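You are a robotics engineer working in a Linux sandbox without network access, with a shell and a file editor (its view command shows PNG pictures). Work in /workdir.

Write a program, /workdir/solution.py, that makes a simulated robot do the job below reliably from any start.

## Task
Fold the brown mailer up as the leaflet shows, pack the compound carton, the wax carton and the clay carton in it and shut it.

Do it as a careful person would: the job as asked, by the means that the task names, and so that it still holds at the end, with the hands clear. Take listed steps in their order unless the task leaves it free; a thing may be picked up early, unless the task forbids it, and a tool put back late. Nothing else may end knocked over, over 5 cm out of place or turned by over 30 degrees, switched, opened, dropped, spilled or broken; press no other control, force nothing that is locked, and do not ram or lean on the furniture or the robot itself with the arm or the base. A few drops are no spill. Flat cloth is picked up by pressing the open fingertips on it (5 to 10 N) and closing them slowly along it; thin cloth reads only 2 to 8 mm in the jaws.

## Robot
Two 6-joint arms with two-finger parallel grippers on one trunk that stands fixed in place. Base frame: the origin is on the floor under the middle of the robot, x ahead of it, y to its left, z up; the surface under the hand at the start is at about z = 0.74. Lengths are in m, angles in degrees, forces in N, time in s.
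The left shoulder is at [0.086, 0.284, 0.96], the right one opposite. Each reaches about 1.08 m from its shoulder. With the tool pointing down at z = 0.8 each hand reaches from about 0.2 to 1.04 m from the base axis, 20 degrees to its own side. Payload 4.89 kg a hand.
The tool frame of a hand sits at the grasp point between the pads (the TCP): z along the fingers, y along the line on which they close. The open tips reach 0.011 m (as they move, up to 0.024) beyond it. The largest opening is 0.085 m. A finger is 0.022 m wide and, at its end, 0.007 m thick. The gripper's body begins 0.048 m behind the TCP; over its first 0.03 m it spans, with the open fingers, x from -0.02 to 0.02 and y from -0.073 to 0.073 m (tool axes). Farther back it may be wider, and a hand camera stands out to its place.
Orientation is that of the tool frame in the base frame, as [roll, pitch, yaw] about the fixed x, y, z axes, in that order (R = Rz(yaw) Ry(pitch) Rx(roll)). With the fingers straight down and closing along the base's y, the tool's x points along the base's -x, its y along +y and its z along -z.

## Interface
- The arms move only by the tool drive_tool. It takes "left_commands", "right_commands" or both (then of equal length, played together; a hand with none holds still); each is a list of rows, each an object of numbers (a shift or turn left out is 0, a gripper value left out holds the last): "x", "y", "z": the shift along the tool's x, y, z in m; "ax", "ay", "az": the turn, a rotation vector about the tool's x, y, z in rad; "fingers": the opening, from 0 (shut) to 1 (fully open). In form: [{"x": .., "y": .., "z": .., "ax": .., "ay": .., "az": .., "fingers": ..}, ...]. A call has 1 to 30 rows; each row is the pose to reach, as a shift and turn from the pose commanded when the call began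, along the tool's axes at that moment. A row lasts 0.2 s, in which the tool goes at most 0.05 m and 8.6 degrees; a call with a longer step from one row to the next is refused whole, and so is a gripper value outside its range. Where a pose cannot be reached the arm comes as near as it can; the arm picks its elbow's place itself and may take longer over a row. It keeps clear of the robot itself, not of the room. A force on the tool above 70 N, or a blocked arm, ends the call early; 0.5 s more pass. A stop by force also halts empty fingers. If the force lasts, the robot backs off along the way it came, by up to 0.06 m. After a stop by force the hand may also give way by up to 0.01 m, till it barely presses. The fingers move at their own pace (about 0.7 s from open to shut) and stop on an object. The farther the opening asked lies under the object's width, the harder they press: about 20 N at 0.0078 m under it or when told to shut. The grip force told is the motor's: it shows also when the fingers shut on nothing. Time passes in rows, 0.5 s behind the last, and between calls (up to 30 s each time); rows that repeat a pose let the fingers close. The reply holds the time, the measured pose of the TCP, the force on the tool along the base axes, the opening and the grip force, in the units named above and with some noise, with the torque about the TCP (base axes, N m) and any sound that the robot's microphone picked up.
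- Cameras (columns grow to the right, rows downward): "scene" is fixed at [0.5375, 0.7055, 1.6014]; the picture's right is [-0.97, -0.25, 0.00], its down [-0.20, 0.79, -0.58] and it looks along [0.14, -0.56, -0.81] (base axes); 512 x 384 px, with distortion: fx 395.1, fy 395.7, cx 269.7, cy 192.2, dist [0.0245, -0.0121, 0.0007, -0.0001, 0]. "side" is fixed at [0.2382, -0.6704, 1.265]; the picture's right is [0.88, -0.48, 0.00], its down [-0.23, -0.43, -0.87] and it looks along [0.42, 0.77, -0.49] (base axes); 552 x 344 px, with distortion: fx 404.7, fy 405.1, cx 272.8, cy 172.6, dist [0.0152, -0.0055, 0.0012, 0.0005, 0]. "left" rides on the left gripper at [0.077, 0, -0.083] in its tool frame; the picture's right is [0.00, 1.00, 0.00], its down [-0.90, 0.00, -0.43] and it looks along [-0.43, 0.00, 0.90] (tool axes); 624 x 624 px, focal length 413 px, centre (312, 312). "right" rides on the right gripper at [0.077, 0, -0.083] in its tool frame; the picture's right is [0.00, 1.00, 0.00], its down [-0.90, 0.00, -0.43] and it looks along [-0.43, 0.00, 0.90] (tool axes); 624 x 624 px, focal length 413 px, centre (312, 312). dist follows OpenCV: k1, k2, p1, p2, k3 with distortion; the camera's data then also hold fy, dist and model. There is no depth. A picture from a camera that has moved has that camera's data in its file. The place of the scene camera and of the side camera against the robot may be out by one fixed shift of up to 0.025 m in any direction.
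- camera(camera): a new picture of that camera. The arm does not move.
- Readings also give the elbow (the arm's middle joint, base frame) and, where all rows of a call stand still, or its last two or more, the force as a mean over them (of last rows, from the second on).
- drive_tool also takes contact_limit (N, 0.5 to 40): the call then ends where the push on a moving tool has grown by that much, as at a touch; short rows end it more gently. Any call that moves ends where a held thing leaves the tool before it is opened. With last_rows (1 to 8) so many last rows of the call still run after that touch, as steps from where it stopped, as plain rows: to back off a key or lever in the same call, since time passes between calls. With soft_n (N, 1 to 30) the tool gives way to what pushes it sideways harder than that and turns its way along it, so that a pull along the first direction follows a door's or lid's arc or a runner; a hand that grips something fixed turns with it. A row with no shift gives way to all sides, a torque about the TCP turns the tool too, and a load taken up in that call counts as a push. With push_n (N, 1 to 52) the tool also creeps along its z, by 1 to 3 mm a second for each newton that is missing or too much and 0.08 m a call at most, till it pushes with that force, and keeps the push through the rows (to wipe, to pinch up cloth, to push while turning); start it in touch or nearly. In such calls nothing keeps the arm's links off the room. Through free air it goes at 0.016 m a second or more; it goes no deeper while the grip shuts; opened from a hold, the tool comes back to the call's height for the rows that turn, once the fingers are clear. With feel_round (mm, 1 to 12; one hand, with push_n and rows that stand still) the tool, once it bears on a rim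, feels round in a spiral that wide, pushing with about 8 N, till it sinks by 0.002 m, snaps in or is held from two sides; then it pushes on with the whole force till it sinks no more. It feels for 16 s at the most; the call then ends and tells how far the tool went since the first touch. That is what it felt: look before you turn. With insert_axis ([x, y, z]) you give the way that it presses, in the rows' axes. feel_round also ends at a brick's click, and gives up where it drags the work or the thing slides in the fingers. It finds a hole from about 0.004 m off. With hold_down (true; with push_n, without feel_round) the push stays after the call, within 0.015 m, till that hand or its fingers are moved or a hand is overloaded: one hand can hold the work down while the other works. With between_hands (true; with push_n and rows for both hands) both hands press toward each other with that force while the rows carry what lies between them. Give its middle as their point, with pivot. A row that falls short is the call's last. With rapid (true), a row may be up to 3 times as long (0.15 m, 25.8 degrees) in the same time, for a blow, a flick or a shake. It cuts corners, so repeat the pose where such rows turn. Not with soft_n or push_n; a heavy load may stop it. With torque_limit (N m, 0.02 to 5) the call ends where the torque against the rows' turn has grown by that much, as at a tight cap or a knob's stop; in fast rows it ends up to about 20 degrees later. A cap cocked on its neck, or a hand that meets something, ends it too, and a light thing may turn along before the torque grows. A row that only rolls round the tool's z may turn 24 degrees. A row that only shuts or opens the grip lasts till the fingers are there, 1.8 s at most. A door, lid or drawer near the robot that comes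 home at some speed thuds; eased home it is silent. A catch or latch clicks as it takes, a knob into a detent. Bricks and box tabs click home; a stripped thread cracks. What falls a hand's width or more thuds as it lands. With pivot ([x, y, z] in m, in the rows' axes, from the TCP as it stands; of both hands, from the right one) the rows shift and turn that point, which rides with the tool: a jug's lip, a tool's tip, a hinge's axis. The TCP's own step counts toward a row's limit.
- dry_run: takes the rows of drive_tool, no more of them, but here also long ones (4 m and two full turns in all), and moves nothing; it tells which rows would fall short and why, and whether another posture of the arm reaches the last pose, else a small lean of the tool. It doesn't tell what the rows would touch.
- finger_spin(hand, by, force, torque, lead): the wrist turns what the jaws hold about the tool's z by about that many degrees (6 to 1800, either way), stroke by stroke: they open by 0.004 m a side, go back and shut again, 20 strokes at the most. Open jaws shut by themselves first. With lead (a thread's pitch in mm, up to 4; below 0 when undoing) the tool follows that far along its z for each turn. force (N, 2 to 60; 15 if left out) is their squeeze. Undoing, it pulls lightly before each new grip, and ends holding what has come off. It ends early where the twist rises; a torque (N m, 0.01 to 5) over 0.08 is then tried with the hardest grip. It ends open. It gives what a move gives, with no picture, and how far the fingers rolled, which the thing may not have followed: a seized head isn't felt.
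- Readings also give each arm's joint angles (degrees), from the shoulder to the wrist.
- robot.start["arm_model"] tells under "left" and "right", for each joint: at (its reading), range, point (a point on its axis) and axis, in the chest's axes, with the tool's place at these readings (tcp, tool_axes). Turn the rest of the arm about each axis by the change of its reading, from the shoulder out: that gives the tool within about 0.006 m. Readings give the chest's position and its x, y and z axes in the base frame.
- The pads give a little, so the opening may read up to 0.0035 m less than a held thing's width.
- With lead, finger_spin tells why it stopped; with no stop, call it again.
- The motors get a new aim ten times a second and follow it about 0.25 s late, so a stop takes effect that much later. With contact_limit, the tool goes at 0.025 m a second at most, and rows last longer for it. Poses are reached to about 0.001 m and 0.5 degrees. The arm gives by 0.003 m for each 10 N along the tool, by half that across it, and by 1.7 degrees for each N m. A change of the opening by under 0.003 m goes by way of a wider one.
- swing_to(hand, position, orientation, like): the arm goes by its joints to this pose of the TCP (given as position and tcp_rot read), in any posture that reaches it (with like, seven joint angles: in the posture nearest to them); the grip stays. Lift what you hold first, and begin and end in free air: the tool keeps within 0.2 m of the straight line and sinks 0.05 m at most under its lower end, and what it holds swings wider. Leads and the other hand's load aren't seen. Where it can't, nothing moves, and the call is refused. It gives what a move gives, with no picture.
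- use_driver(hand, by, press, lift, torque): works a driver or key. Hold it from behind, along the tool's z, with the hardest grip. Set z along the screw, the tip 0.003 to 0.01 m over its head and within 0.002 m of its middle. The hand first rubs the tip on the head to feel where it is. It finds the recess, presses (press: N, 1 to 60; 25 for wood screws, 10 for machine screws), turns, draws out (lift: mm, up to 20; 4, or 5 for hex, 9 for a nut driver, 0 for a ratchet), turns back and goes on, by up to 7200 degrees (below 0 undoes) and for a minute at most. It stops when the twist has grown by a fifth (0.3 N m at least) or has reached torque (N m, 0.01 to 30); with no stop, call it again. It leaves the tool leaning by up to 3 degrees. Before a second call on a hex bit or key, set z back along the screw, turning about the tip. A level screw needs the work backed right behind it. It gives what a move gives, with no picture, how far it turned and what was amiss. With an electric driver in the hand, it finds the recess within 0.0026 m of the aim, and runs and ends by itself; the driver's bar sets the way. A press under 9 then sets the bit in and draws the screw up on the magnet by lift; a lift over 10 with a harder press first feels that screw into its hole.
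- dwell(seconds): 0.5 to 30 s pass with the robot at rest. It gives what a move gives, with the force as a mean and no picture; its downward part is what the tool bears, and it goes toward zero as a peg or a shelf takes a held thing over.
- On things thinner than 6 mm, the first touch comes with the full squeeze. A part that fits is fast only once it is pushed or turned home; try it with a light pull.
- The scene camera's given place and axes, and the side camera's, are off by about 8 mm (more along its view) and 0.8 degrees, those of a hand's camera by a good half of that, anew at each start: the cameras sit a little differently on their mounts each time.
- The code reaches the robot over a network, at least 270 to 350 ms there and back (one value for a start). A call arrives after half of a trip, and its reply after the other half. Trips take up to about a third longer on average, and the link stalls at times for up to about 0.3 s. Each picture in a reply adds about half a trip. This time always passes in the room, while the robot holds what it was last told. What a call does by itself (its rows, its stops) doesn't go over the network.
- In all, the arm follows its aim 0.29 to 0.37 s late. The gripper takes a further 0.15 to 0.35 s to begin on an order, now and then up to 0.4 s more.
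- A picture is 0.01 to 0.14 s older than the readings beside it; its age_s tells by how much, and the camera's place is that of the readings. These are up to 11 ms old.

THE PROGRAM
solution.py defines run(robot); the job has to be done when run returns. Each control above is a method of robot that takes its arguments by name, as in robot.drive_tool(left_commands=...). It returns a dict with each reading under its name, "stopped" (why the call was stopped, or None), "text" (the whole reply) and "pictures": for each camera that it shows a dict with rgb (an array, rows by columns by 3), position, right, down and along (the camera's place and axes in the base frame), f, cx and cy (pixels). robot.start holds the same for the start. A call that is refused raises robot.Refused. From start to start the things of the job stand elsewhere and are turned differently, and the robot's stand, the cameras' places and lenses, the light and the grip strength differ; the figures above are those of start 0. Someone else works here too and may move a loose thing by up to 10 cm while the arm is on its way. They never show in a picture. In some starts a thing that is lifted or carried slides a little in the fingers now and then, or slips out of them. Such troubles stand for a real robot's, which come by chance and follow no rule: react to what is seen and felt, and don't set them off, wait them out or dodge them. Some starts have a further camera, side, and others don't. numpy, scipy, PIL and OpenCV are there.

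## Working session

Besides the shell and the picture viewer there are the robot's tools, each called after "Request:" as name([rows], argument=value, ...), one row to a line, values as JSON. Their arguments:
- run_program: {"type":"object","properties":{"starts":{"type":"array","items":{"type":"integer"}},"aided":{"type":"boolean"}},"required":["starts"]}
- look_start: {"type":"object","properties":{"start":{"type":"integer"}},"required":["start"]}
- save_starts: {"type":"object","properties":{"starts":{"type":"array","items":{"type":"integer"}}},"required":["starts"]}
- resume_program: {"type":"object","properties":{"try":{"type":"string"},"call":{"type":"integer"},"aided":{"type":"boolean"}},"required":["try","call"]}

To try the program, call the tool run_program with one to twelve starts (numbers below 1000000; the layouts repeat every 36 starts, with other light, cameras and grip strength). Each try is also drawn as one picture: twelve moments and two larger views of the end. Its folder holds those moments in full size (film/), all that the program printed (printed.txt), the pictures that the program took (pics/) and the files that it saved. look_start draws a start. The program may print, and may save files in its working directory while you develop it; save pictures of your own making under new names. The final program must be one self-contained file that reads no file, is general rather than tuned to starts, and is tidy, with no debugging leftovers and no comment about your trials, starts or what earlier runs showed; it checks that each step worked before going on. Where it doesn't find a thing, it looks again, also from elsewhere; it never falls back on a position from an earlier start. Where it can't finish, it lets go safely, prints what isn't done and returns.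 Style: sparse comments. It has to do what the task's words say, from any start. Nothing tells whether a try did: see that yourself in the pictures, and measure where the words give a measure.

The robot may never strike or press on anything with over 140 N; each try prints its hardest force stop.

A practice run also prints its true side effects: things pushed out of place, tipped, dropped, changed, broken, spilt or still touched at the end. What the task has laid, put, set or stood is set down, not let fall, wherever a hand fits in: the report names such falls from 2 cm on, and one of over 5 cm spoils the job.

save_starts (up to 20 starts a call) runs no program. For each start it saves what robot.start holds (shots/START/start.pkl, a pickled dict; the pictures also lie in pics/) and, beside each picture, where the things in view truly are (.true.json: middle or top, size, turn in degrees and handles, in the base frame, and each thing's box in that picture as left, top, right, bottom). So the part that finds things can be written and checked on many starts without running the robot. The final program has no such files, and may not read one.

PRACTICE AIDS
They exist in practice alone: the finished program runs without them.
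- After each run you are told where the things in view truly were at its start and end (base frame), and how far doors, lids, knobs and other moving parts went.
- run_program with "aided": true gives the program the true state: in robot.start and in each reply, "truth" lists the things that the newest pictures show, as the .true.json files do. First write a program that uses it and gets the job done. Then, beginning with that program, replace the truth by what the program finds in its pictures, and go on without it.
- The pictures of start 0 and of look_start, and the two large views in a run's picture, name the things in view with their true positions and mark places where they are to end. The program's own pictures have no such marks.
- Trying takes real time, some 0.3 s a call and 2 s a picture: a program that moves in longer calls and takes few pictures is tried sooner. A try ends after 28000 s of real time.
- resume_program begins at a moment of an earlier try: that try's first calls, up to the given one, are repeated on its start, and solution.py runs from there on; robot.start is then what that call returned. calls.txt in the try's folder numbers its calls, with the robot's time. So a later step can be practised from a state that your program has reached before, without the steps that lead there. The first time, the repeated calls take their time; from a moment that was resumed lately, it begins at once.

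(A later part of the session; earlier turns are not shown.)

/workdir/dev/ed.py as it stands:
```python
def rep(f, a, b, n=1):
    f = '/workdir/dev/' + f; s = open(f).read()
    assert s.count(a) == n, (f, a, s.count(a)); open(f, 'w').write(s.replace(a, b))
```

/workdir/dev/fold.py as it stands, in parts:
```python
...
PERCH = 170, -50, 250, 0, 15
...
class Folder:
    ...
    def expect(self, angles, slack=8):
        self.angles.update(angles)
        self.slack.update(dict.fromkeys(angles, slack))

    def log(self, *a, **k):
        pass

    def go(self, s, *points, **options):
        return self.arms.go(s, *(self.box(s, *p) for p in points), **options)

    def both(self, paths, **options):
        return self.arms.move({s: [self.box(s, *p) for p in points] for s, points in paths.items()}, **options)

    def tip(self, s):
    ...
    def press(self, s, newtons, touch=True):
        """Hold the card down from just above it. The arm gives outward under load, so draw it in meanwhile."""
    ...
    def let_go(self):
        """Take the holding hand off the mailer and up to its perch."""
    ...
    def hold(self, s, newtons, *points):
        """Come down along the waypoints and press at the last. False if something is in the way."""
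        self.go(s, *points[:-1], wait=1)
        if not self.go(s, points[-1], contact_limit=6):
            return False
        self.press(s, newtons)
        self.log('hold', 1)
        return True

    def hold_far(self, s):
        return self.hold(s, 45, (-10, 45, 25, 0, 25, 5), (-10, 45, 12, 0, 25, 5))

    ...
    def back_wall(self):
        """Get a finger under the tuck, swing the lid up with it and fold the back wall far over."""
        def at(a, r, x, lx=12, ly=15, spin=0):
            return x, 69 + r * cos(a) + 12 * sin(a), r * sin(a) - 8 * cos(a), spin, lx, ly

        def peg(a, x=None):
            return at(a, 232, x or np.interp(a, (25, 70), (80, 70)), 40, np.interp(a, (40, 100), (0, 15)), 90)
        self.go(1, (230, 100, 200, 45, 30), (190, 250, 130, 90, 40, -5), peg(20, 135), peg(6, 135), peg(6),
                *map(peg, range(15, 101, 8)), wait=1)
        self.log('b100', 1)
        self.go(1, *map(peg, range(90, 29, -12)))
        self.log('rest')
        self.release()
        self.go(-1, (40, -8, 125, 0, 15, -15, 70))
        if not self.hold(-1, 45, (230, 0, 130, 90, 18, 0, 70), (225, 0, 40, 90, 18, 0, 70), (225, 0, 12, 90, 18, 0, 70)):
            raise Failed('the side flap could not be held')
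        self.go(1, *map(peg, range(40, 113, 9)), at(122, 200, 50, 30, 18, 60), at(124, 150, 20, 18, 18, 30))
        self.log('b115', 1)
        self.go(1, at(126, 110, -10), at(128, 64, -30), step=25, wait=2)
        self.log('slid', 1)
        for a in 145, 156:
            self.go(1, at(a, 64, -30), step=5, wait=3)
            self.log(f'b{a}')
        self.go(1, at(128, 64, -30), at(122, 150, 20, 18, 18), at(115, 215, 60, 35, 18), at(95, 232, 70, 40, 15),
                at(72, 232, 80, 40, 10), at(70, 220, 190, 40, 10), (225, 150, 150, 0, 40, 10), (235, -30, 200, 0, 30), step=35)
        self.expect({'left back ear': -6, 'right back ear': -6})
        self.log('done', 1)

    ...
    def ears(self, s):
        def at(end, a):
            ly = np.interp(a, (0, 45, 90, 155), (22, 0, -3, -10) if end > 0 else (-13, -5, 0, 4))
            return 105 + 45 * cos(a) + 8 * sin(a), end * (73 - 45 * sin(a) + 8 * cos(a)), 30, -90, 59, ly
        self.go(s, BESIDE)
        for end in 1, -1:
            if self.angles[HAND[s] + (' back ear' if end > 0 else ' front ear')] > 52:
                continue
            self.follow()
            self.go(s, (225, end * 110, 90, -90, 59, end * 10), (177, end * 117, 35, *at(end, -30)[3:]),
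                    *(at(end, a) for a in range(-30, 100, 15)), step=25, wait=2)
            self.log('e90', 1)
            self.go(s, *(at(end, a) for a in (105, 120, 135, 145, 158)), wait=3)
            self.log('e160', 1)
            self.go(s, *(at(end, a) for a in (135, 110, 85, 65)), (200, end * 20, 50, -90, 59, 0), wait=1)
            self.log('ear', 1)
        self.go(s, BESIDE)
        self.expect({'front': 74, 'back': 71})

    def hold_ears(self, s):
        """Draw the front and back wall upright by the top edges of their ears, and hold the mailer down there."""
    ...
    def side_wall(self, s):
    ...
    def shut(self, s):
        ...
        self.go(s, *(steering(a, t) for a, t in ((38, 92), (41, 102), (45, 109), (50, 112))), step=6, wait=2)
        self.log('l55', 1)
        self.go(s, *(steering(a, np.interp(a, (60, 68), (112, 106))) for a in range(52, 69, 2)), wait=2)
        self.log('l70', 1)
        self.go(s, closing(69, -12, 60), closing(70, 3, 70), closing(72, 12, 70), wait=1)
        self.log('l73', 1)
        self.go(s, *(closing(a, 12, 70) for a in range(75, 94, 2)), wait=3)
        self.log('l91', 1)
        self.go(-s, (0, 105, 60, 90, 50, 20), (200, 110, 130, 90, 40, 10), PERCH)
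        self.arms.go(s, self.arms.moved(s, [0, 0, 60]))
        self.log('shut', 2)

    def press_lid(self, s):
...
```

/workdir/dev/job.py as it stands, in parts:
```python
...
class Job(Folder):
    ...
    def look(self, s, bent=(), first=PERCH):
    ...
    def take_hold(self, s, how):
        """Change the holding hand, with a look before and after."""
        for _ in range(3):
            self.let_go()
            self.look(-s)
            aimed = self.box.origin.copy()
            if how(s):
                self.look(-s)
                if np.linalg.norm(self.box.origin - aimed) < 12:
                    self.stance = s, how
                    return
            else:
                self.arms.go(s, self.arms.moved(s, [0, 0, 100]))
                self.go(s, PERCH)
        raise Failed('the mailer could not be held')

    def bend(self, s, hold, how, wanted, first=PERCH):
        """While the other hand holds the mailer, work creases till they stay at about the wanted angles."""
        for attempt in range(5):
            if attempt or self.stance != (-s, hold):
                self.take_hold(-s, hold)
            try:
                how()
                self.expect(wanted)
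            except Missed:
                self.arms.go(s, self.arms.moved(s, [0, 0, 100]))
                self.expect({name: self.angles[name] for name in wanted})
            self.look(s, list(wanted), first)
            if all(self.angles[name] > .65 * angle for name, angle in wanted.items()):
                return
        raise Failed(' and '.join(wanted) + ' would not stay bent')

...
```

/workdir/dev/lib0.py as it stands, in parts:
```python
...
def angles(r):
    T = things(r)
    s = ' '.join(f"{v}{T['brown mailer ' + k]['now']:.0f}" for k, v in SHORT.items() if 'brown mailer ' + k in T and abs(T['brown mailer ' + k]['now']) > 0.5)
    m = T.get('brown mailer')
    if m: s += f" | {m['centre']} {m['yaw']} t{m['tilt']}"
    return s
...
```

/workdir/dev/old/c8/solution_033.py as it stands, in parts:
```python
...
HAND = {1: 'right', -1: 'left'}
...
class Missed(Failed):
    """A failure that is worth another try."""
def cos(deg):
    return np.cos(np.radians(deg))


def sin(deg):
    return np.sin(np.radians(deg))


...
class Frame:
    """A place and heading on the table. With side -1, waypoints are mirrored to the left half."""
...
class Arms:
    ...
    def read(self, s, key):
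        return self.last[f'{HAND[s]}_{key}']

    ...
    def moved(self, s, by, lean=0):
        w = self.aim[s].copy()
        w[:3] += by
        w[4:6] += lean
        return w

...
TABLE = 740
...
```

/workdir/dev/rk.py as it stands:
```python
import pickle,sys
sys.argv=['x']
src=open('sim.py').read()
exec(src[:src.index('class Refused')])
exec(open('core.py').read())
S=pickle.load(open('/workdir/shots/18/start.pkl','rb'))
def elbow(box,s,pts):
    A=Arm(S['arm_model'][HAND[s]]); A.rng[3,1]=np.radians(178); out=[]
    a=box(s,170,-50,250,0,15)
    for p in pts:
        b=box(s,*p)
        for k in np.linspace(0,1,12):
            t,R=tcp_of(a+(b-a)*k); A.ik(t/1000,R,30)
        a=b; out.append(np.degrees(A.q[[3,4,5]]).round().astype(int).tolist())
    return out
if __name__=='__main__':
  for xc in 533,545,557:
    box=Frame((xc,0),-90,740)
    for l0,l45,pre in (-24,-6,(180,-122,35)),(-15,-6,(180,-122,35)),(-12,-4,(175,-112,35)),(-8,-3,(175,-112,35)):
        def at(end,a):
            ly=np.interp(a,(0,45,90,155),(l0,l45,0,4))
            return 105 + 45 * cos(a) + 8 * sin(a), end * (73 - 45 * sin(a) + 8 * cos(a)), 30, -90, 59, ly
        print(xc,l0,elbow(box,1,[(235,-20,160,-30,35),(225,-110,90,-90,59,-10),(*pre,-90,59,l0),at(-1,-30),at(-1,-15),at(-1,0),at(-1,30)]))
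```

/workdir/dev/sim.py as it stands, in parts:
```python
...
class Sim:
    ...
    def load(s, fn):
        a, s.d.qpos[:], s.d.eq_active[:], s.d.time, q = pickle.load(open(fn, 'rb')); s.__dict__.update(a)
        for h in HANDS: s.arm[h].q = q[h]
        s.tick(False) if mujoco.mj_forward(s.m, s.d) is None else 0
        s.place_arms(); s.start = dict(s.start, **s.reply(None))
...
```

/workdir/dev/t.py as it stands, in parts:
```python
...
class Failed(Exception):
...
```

Request:
resume_program(try="033_start166", call=146, aided=true)

```text
start 166: the program ran to its end; ended at 336 s after 2 calls; force stops 1, the hardest at 70 N; side effects: parcel is still touched; picture: runs/034_start166/film.png
truly, at the start (base frame, m): brown mailer middle [0.618, -0.138, 0.741], turned -108.0 degrees; compound carton middle [0.591, 0.225, 0.749], turned 58.0 degrees; brown mailer inside top [0.622, -0.139, 0.743], turned -108.0 degrees; wax carton middle [0.488, -0.469, 0.748], turned 163.0 degrees; clay carton middle [0.652, -0.505, 0.748], turned 177.0 degrees; brown mailer left front ear middle [0.559, 0.024, 0.741], turned to -0.0 degrees (shut 90.0, open 0.0); brown mailer left outer wall middle [0.663, 0.001, 0.741], turned to 0.0 degrees (shut 90.0, open 0.0); brown mailer left wall top middle [0.675, 0.04, 0.741], turned to 0.0 degrees (shut 90.0, open 0.0); brown mailer left inner wall middle [0.687, 0.078, 0.741], turned to 0.0 degrees (shut 90.0, open 0.0); brown mailer front wall middle [0.517, -0.106, 0.741], turned to 0.0 degrees (shut 90.0, open 0.0); brown mailer right inner wall middle [0.549, -0.354, 0.741], turned to 0.0 degrees (shut 90.0, open 0.0); brown mailer left back ear middle [0.76, -0.04, 0.741], turned to 0.0 degrees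 (shut 90.0, open 0.0); brown mailer right wall top middle [0.562, -0.316, 0.741], turned to 0.0 degrees (shut 90.0, open 0.0); brown mailer back wall middle [0.72, -0.17, 0.741], turned to -0.0 degrees (shut 90.0, open 0.0); brown mailer right outer wall middle [0.574, -0.277, 0.741], turned to 0.0 degrees (shut 90.0, open 0.0); brown mailer right back ear middle [0.677, -0.3, 0.741], turned to 0.0 degrees (shut 90.0, open 0.0)
truly, at the end (base frame, m): brown mailer middle [0.579, -0.004, 0.741], turned -90.0 degrees; compound carton middle [0.799, 0.225, 0.749], turned 0.0 degrees; brown mailer inside top [0.583, -0.004, 0.743], turned -90.0 degrees; wax carton middle [0.488, -0.469, 0.748], turned 163.0 degrees; clay carton middle [0.652, -0.505, 0.748], turned 177.0 degrees; brown mailer left front ear middle [0.496, 0.132, 0.775], turned to -12.6 degrees (shut 90.0, open 0.0); brown mailer right front ear middle [0.531, -0.113, 0.784], turned to 81.0 degrees (shut 90.0, open 0.0); brown mailer right back ear middle [0.631, -0.113, 0.786], turned to 83.4 degrees (shut 90.0, open 0.0); brown mailer front wall middle [0.502, -0.003, 0.778], turned to 77.4 degrees (shut 90.0, open 0.0); brown mailer right outer wall middle [0.578, -0.15, 0.742], turned to 0.2 degrees (shut 90.0, open 0.0); brown mailer back wall middle [0.661, -0.005, 0.777], turned to 69.2 degrees (shut 90.0, open 0.0); brown mailer left outer wall middle [0.58, 0.142, 0.742], turned to 0.1 degrees (shut 90.0, open 0.0); brown mailer left wall top middle [0.58, 0.183, 0.742], turned to -0.6 degrees (shut 90.0, open 0.0); brown mailer left inner wall middle [0.581, 0.223, 0.742], turned to 0.6 degrees (shut 90.0, open 0.0); brown mailer right wall top middle [0.577, -0.191, 0.742], turned to -0.0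 degrees (shut 90.0, open 0.0); brown mailer left back ear middle [0.633, 0.106, 0.786], turned to 79.1 degrees (shut 90.0, open 0.0)
truly, parts that move: brown mailer left front ear turns from 90 (shut) to 0 (open) degrees: -0 at the start, -40 to -0 on the way, -12.6 at the end; brown mailer left outer wall turns from 90 (shut) to 0 (open) degrees: 0 at the start, -0.1 to 0.1 on the way, 0.1 at the end; brown mailer left wall top turns from 90 (shut) to 0 (open) degrees: 0 at the start, -0.7 to 0.5 on the way, -0.6 at the end; brown mailer left inner wall turns from 90 (shut) to 0 (open) degrees: 0 at the start, -0.1 to 0.7 on the way, 0.6 at the end; brown mailer front wall turns from 90 (shut) to 0 (open) degrees: 0 at the start, 0 to 150.4 on the way, 77.4 at the end; brown mailer right inner wall turns from 90 (shut) to 0 (open) degrees: 0 at the start, -0.1 to 0 on the way, -0.1 at the end; brown mailer left back ear turns from 90 (shut) to 0 (open) degrees: 0 at the start, -18 to 149.6 on the way, 79.1 at the end; brown mailer right wall top turns from 90 (shut) to 0 (open) degrees: 0 at the start, 0 to 0.1 on the way, -0 at the end
stopped in row 13 (right hand): the force on the tool passed its limit at 70 N (the readings are from after the stop); the commanded pose is now the measured one
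left_position [0.4704, 0.1623, 0.781]
left_tcp_rot [-159.8, -57.8, -102.2]
left_wrist_force [0.0, -0.3, 0.7]
right_position [0.5721, -0.0553, 0.7689]
right_wrist_force [-1.4, -0.7, 2.6]
left_joint angles [-13.0, 37.1, 0.0, 144.1, 178.2, 30.1, 74.3]
[('left front ear', -13), ('right front ear', 81), ('right back ear', 83), ('front wall', 77), ('right outer wall', 0), ('back wall', 69), ('left outer wall', 0), ('left wall top', -1), ('left inner wall', 1), ('right wall top', 0), ('left back ear', 79)]
[([0.579, -0.004, 0.741], -90.0)]
```

```bash
cd /workdir; ls runs/034_start166/pics runs/034_start166/film; cat runs/034_start166/calls.txt | tail; python3 - <<'E'
import pickle
S=pickle.load(open('/workdir/shots/22/start.pkl','rb'))
for j in S['arm_model']['left']['joints'] if 'joints' in S['arm_model']['left'] else S['arm_model']['left']: print(j if not isinstance(j,dict) else j.get('range'))
E
```

```text
runs/034_start166/film:
00_0s.png
01_21s.png
02_46s.png
03_66s.png
04_89s.png
05_107s.png
06_141s.png
07_168s.png
08_211s.png
09_249s.png
10_311s.png
11_336s.png

runs/034_start166/pics:
184_scene.json
184_scene.png
185_right.json
185_right.png
139 315.6 s drive_tool
140 317.9 s drive_tool
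141 318.3 s camera
142 320.6 s drive_tool
143 326.3 s drive_tool
144 328.9 s drive_tool
145 331.2 s drive_tool
146 334.5 s drive_tool
147 334.9 s camera
148 335.3 s camera
at
range
point
axis
slides
tcp
tool_axes
```

```bash
cd /workdir; python3 - <<'E'
import pickle, cv2, numpy as np
S=pickle.load(open('/workdir/shots/22/start.pkl','rb'))
print(S['arm_model']['left']['range'])
a=cv2.imread('runs/034_start166/pics/184_scene.png'); b=cv2.imread('runs/034_start166/pics/185_right.png')
a=cv2.resize(a,(1024,768),interpolation=cv2.INTER_CUBIC); b=cv2.resize(b,(768,768))
cv2.imwrite('/tmp/m.png',np.hstack([a,b]))
E
```

```text
[[-170.0, 170.0], [-95.0, 112.0], [0.0, 0.0], [2.0, 164.0], [-66.0, 273.0], [-170.0, 170.0], [-175.0, 175.0]]
```

View /tmp/m.png

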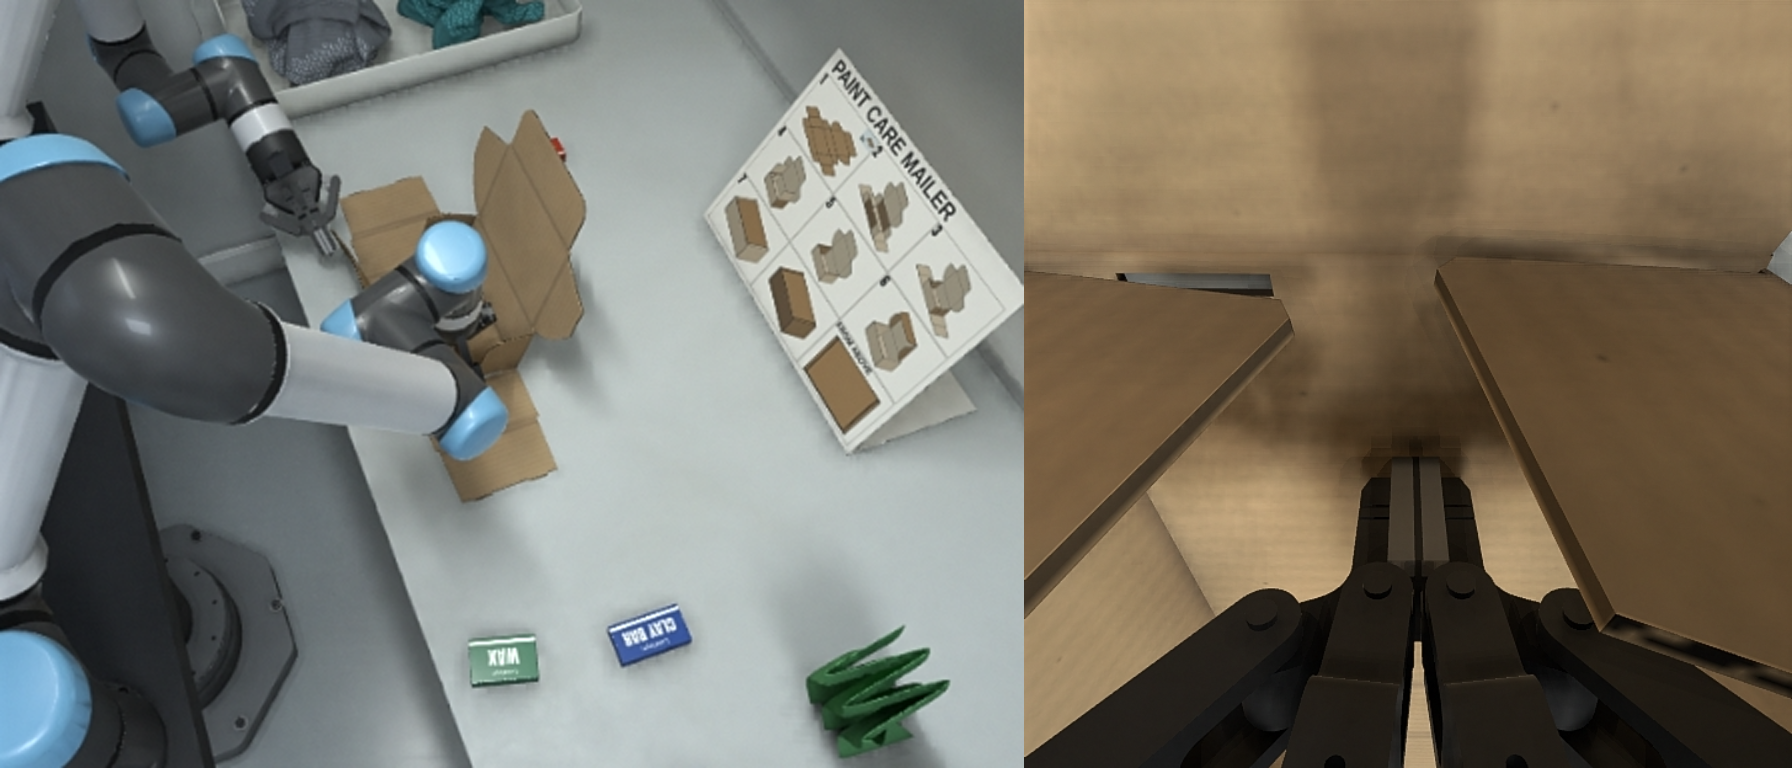

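```bash
cd /workdir; cp dev/old/c8/solution_033.py solution.py
cd dev; python3 - <<'E'
from ed import rep
rep('fold.py', """    def go(self, s, *points, **options):
        return self.arms.go(s, *(self.box(s, *p) for p in points), **options)
""", """    def go(self, s, *points, **options):
        arrived = self.arms.go(s, *(self.box(s, *p) for p in points), **options)
        if not arrived and 'contact_limit' not in options:
            raise Missed('a move was stopped')
        return arrived
""")
rep('fold.py', """            self.go(s, (225, end * 110, 90, -90, 59, end * 10), (177, end * 117, 35, *at(end, -30)[3:]),
                    *(at(end, a) for a in range(-30, 100, 15)), step=25, wait=2)
""", """            wide, first = (117, -30) if end > 0 else (-132, -45)
            self.go(s, (225, wide - 7 * end, 90, -90, 59, end * 10), (177, wide, 35, *at(end, first)[3:]),
                    *(at(end, a) for a in range(first, 100, 15)), step=25, wait=2)
""")
rep('fold.py', """        self.go(-s, (0, 105, 60, 90, 50, 20), (200, 110, 130, 90, 40, 10), PERCH)
        self.arms.go(s, self.arms.moved(s, [0, 0, 60]))
        self.log('shut', 2)
""", """        self.arms.go(s, self.arms.moved(s, [0, 0, 45]))
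        self.square_front(s)
        self.go(-s, (0, 105, 60, 90, 50, 20), (200, 110, 130, 90, 40, 10), PERCH)
        self.log('shut', 2)

    def square_front(self, s):
        \"\"\"The tuck pushes the front wall out as it goes in: nudge the wall upright again.\"\"\"
        self.go(s, (0, -105, 135, 90, 0, -10), wait=3)
        self.go(s, (0, -100, 60, 90, 0, -10), (0, -84, 60, 90, 0, -10), step=20)
        self.go(s, (0, -74, 60, 90, 0, -10), step=1.5, contact_limit=3)
        self.log('nudged', 1)
        self.go(s, (0, -100, 60, 90, 0, -10), (0, -100, 140, 90))
""")
rep('job.py', """    def bend(self, s, hold, how, wanted, first=PERCH):
        \"\"\"While the other hand holds the mailer, work creases till they stay at about the wanted angles.\"\"\"
        for attempt in range(5):
            if attempt or self.stance != (-s, hold):
                self.take_hold(-s, hold)
            try:
                how()
                self.expect(wanted)
            except Missed:
                self.arms.go(s, self.arms.moved(s, [0, 0, 100]))
                self.expect({name: self.angles[name] for name in wanted})
""", """    def raise_hand(self, s, height=200, **options):
        self.arms.go(s, self.arms.moved(s, [0, 0, max(0, TABLE + height - self.arms.aim[s][2])]), **options)

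    def hands_off(self):
        self.let_go()
        for s in HAND:
            self.raise_hand(s, contact_limit=15)

    def bend(self, s, hold, how, wanted, first=PERCH):
        \"\"\"While the other hand holds the mailer, work creases till they stay at about the wanted angles.\"\"\"
        for attempt in range(5):
            if attempt or self.stance != (-s, hold):
                self.take_hold(-s, hold)
            try:
                how()
                self.expect(wanted)
            except Missed:
                self.hands_off()
                self.expect({name: self.angles[name] for name in wanted})
""")
E
python3 - <<'E'
import os; os.chdir('/workdir/dev')
src=open('rk.py').read().split("if __name__")[0]; exec(src)
for xc in 533,545,645:
    box=Frame((xc,0),-90,740)
    def at(end,a):
        ly=np.interp(a,(0,45,90,155),(-13,-5,0,4))
        return 105 + 45 * cos(a) + 8 * sin(a), end * (73 - 45 * sin(a) + 8 * cos(a)), 30, -90, 59, ly
    for s in 1,-1:
        print(xc,s,elbow(box,s,[(235,-20,160,-30,35),(225,-125,90,-90,59,-10),(177,-132,35,-90,59,-13),at(-1,-45),at(-1,-30),at(-1,0),at(-1,30)]))
    print(xc,'nudge',elbow(box,-1,[(0,-62,128,90,0,12,70),(0,-105,135,90,0,-10),(0,-100,60,90,0,-10),(0,-74,60,90,0,-10)]))
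E
```

```text
533 1 [[125, 121, 56], [151, 126, 36], [157, 168, 32], [152, 190, 30], [151, 186, 30], [148, 180, 30], [142, 165, 31]]
533 -1 [[125, 121, 56], [151, 126, 37], [157, 168, 32], [152, 190, 30], [151, 186, 30], [148, 180, 30], [142, 165, 31]]
533 nudge [[97, 111, 84], [114, 137, 96], [117, 149, 96], [115, 148, 96]]
545 1 [[123, 121, 56], [150, 128, 36], [155, 168, 31], [150, 189, 30], [150, 185, 30], [147, 179, 30], [140, 165, 31]]
545 -1 [[123, 121, 56], [150, 128, 36], [155, 168, 31], [150, 189, 30], [150, 185, 30], [147, 179, 30], [140, 165, 31]]
545 nudge [[95, 111, 84], [113, 137, 96], [116, 148, 96], [113, 147, 96]]
645 1 [[108, 119, 56], [136, 135, 33], [139, 166, 30], [135, 180, 30], [134, 177, 30], [131, 173, 30], [124, 158, 31]]
645 -1 [[108, 119, 56], [136, 135, 33], [140, 166, 30], [135, 180, 30], [134, 177, 30], [131, 173, 30], [124, 158, 31]]
645 nudge [[80, 104, 85], [102, 134, 95], [104, 144, 95], [101, 142, 95]]
```

```bash
cd /workdir/dev; python3 - <<'E'
from ed import rep
rep('fold.py', "self.go(s, (0, -74, 60, 90, 0, -10), step=1.5, contact_limit=3)", "self.go(s, (0, -70, 60, 90, 0, -10), step=1.5, contact_limit=3)")
rep('job.py', """    def raise_hand(self, s, height=200, **options):
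        self.arms.go(s, self.arms.moved(s, [0, 0, max(0, TABLE + height - self.arms.aim[s][2])]), **options)

    def hands_off(self):
        self.let_go()
        for s in HAND:
            self.raise_hand(s, contact_limit=15)

""", """    def hands_off(self):
        for s in HAND:
            if not (self.holder and self.holder[0] == s) and self.arms.aim[s][2] < TABLE + 180:
                self.arms.go(s, self.arms.moved(s, [0, 0, TABLE + 200 - self.arms.aim[s][2]]), step=5, contact_limit=15)
        self.let_go()
        self.stance = None

    def attempt(self, step, *args):
        \"\"\"False, with the hands off the mailer, if the step went amiss.\"\"\"
        try:
            step(*args)
        except Missed:
            self.hands_off()
            return False
        return True

""")
rep('job.py', """            if attempt or self.stance != (-s, hold):
                self.take_hold(-s, hold)
            try:
                how()
                self.expect(wanted)
            except Missed:
                self.hands_off()
                self.expect({name: self.angles[name] for name in wanted})
""", """            if attempt or self.stance != (-s, hold):
                self.take_hold(-s, hold)
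            self.expect(wanted if self.attempt(how) else {name: self.angles[name] for name in wanted})
""")
rep('job.py', """            if how(s):
                self.look(-s)
                if np.linalg.norm(self.box.origin - aimed) < 12:
                    self.stance = s, how
                    return
            else:
                self.arms.go(s, self.arms.moved(s, [0, 0, 100]))
                self.go(s, PERCH)
        raise""", """            if self.attempt(how, s):
                self.look(-s)
                if np.linalg.norm(self.box.origin - aimed) < 12:
                    self.stance = s, how
                    return
            else:
                self.go(s, PERCH)
        raise""")
rep('fold.py', """        \"\"\"Come down along the waypoints and press at the last. False if something is in the way.\"\"\"
        self.go(s, *points[:-1], wait=1)
        if not self.go(s, points[-1], contact_limit=6):
            return False
        self.press(s, newtons)
        self.log('hold', 1)
        return True
""", """        \"\"\"Come down along the waypoints and press at the last.\"\"\"
        self.go(s, *points[:-1], wait=1)
        if not self.go(s, points[-1], contact_limit=6):
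            raise Missed('something is in the holding hand\\'s way')
        self.press(s, newtons)
        self.log('hold', 1)
""")
rep('fold.py', """        if not self.hold(-1, 45, (230, 0, 130, 90, 18, 0, 70), (225, 0, 40, 90, 18, 0, 70), (225, 0, 12, 90, 18, 0, 70)):
            raise Failed('the side flap could not be held')
""", """        self.hold(-1, 45, (230, 0, 130, 90, 18, 0, 70), (225, 0, 40, 90, 18, 0, 70), (225, 0, 12, 90, 18, 0, 70))
""")
s=open('fold.py').read().replace("return self.hold(s,","self.hold(s,").replace("'something is in the holding hand\\'s way'", "'something is in the way of the holding hand'"); open('fold.py','w').write(s)
rep('job.py', """        self.let_go()
        self.look(1)
        self.hold_ears(-1)
        for s in 1, -1:
            self.look(s)
            self.side_wall(s)
        self.let_go()
""", """        self.roll_wall(1, self.hold_ears, True)
        self.roll_wall(-1, self.hold_wall)
        self.let_go()
""")
E
grep -n "def expect" -A4 fold.py; grep -n "stance" job.py
```

```text
44:    def expect(self, angles, slack=8):
45-        self.angles.update(angles)
46-        self.slack.update(dict.fromkeys(angles, slack))
47-
48-    def log(self, *a, **k):
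19:        self.goal = self.room = self.stance = None
53:        known = distance_to(footprint(pose) + sum(patch(place, CARTONS[name]) for name, place in self.cartons.items())) < 30
54:        self.room = np.minimum(distance_to(~(bare_table(high) | known) & (GRID[..., 0] > edge + 25)), GRID[..., 0] - edge + 25)
112:            margin = distance_to(needed)
118:            others = distance_to(sum(p for other, p in patches.items() if other != name))
184:                    self.stance = s, how
195:        self.stance = None
209:            if attempt or self.stance != (-s, hold):
```

```bash
cd /workdir; for k in 54 69 36 37 47 53 55 59 62 63 71; do grep -E " drawn " -A3 runs/028_start$k/log.txt | tail -4 | grep -E "hold|LOOK" | sed -E 's/.*(off.*)/\1/; s/.*(prior.*\]) \{.*/\1/' | tr '\n' ' ' | cut -c1-120; echo; done
```

```text
off [2. 2.] 1 prior [-2.3 -3.1 -0.5] err [ 2.2  0.8 -0.3] 

off [-0.  1.] -0 prior [ 0.3 -1.4  0.3] err [3.5 1.2 0.3] 

off [0. 2.] 0 prior [-0.1 -2.1 -0.2] err [-1.3  0.4 -0.1] 

off [ 1. 13.] -2 prior [ -0.6 -12.6   1.5] err [-1.5  0.6  0.6] 

off [ 2. -0.] 0 prior [-2.2  0.2 -0.2] err [ 0.7  0.4 -0.2] 

off [2. 4.] 0 prior [-1.9 -4.3 -0.4] err [ 3.1  0.3 -0.1] 

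off [0. 2.] 0 prior [-0.3 -2.  -0.3] err [-0.1  1.  -0.3] 

off [3. 2.] -0 prior [-3.2 -1.5  0.3] err [-1.2 -0.1  0.3] 

off [2. 1.] -1 prior [-1.7 -0.9  0.6] err [-2.9  1.5  0.7] 

off [ 0. -2.] 0 prior [-0.3  2.9 -0.5] err [ 2.6  1.2 -0.4] 

off [-1.  1.] -0 prior [ 0.7 -1.   0.3] err [3.9 0.7 0.4] 
```

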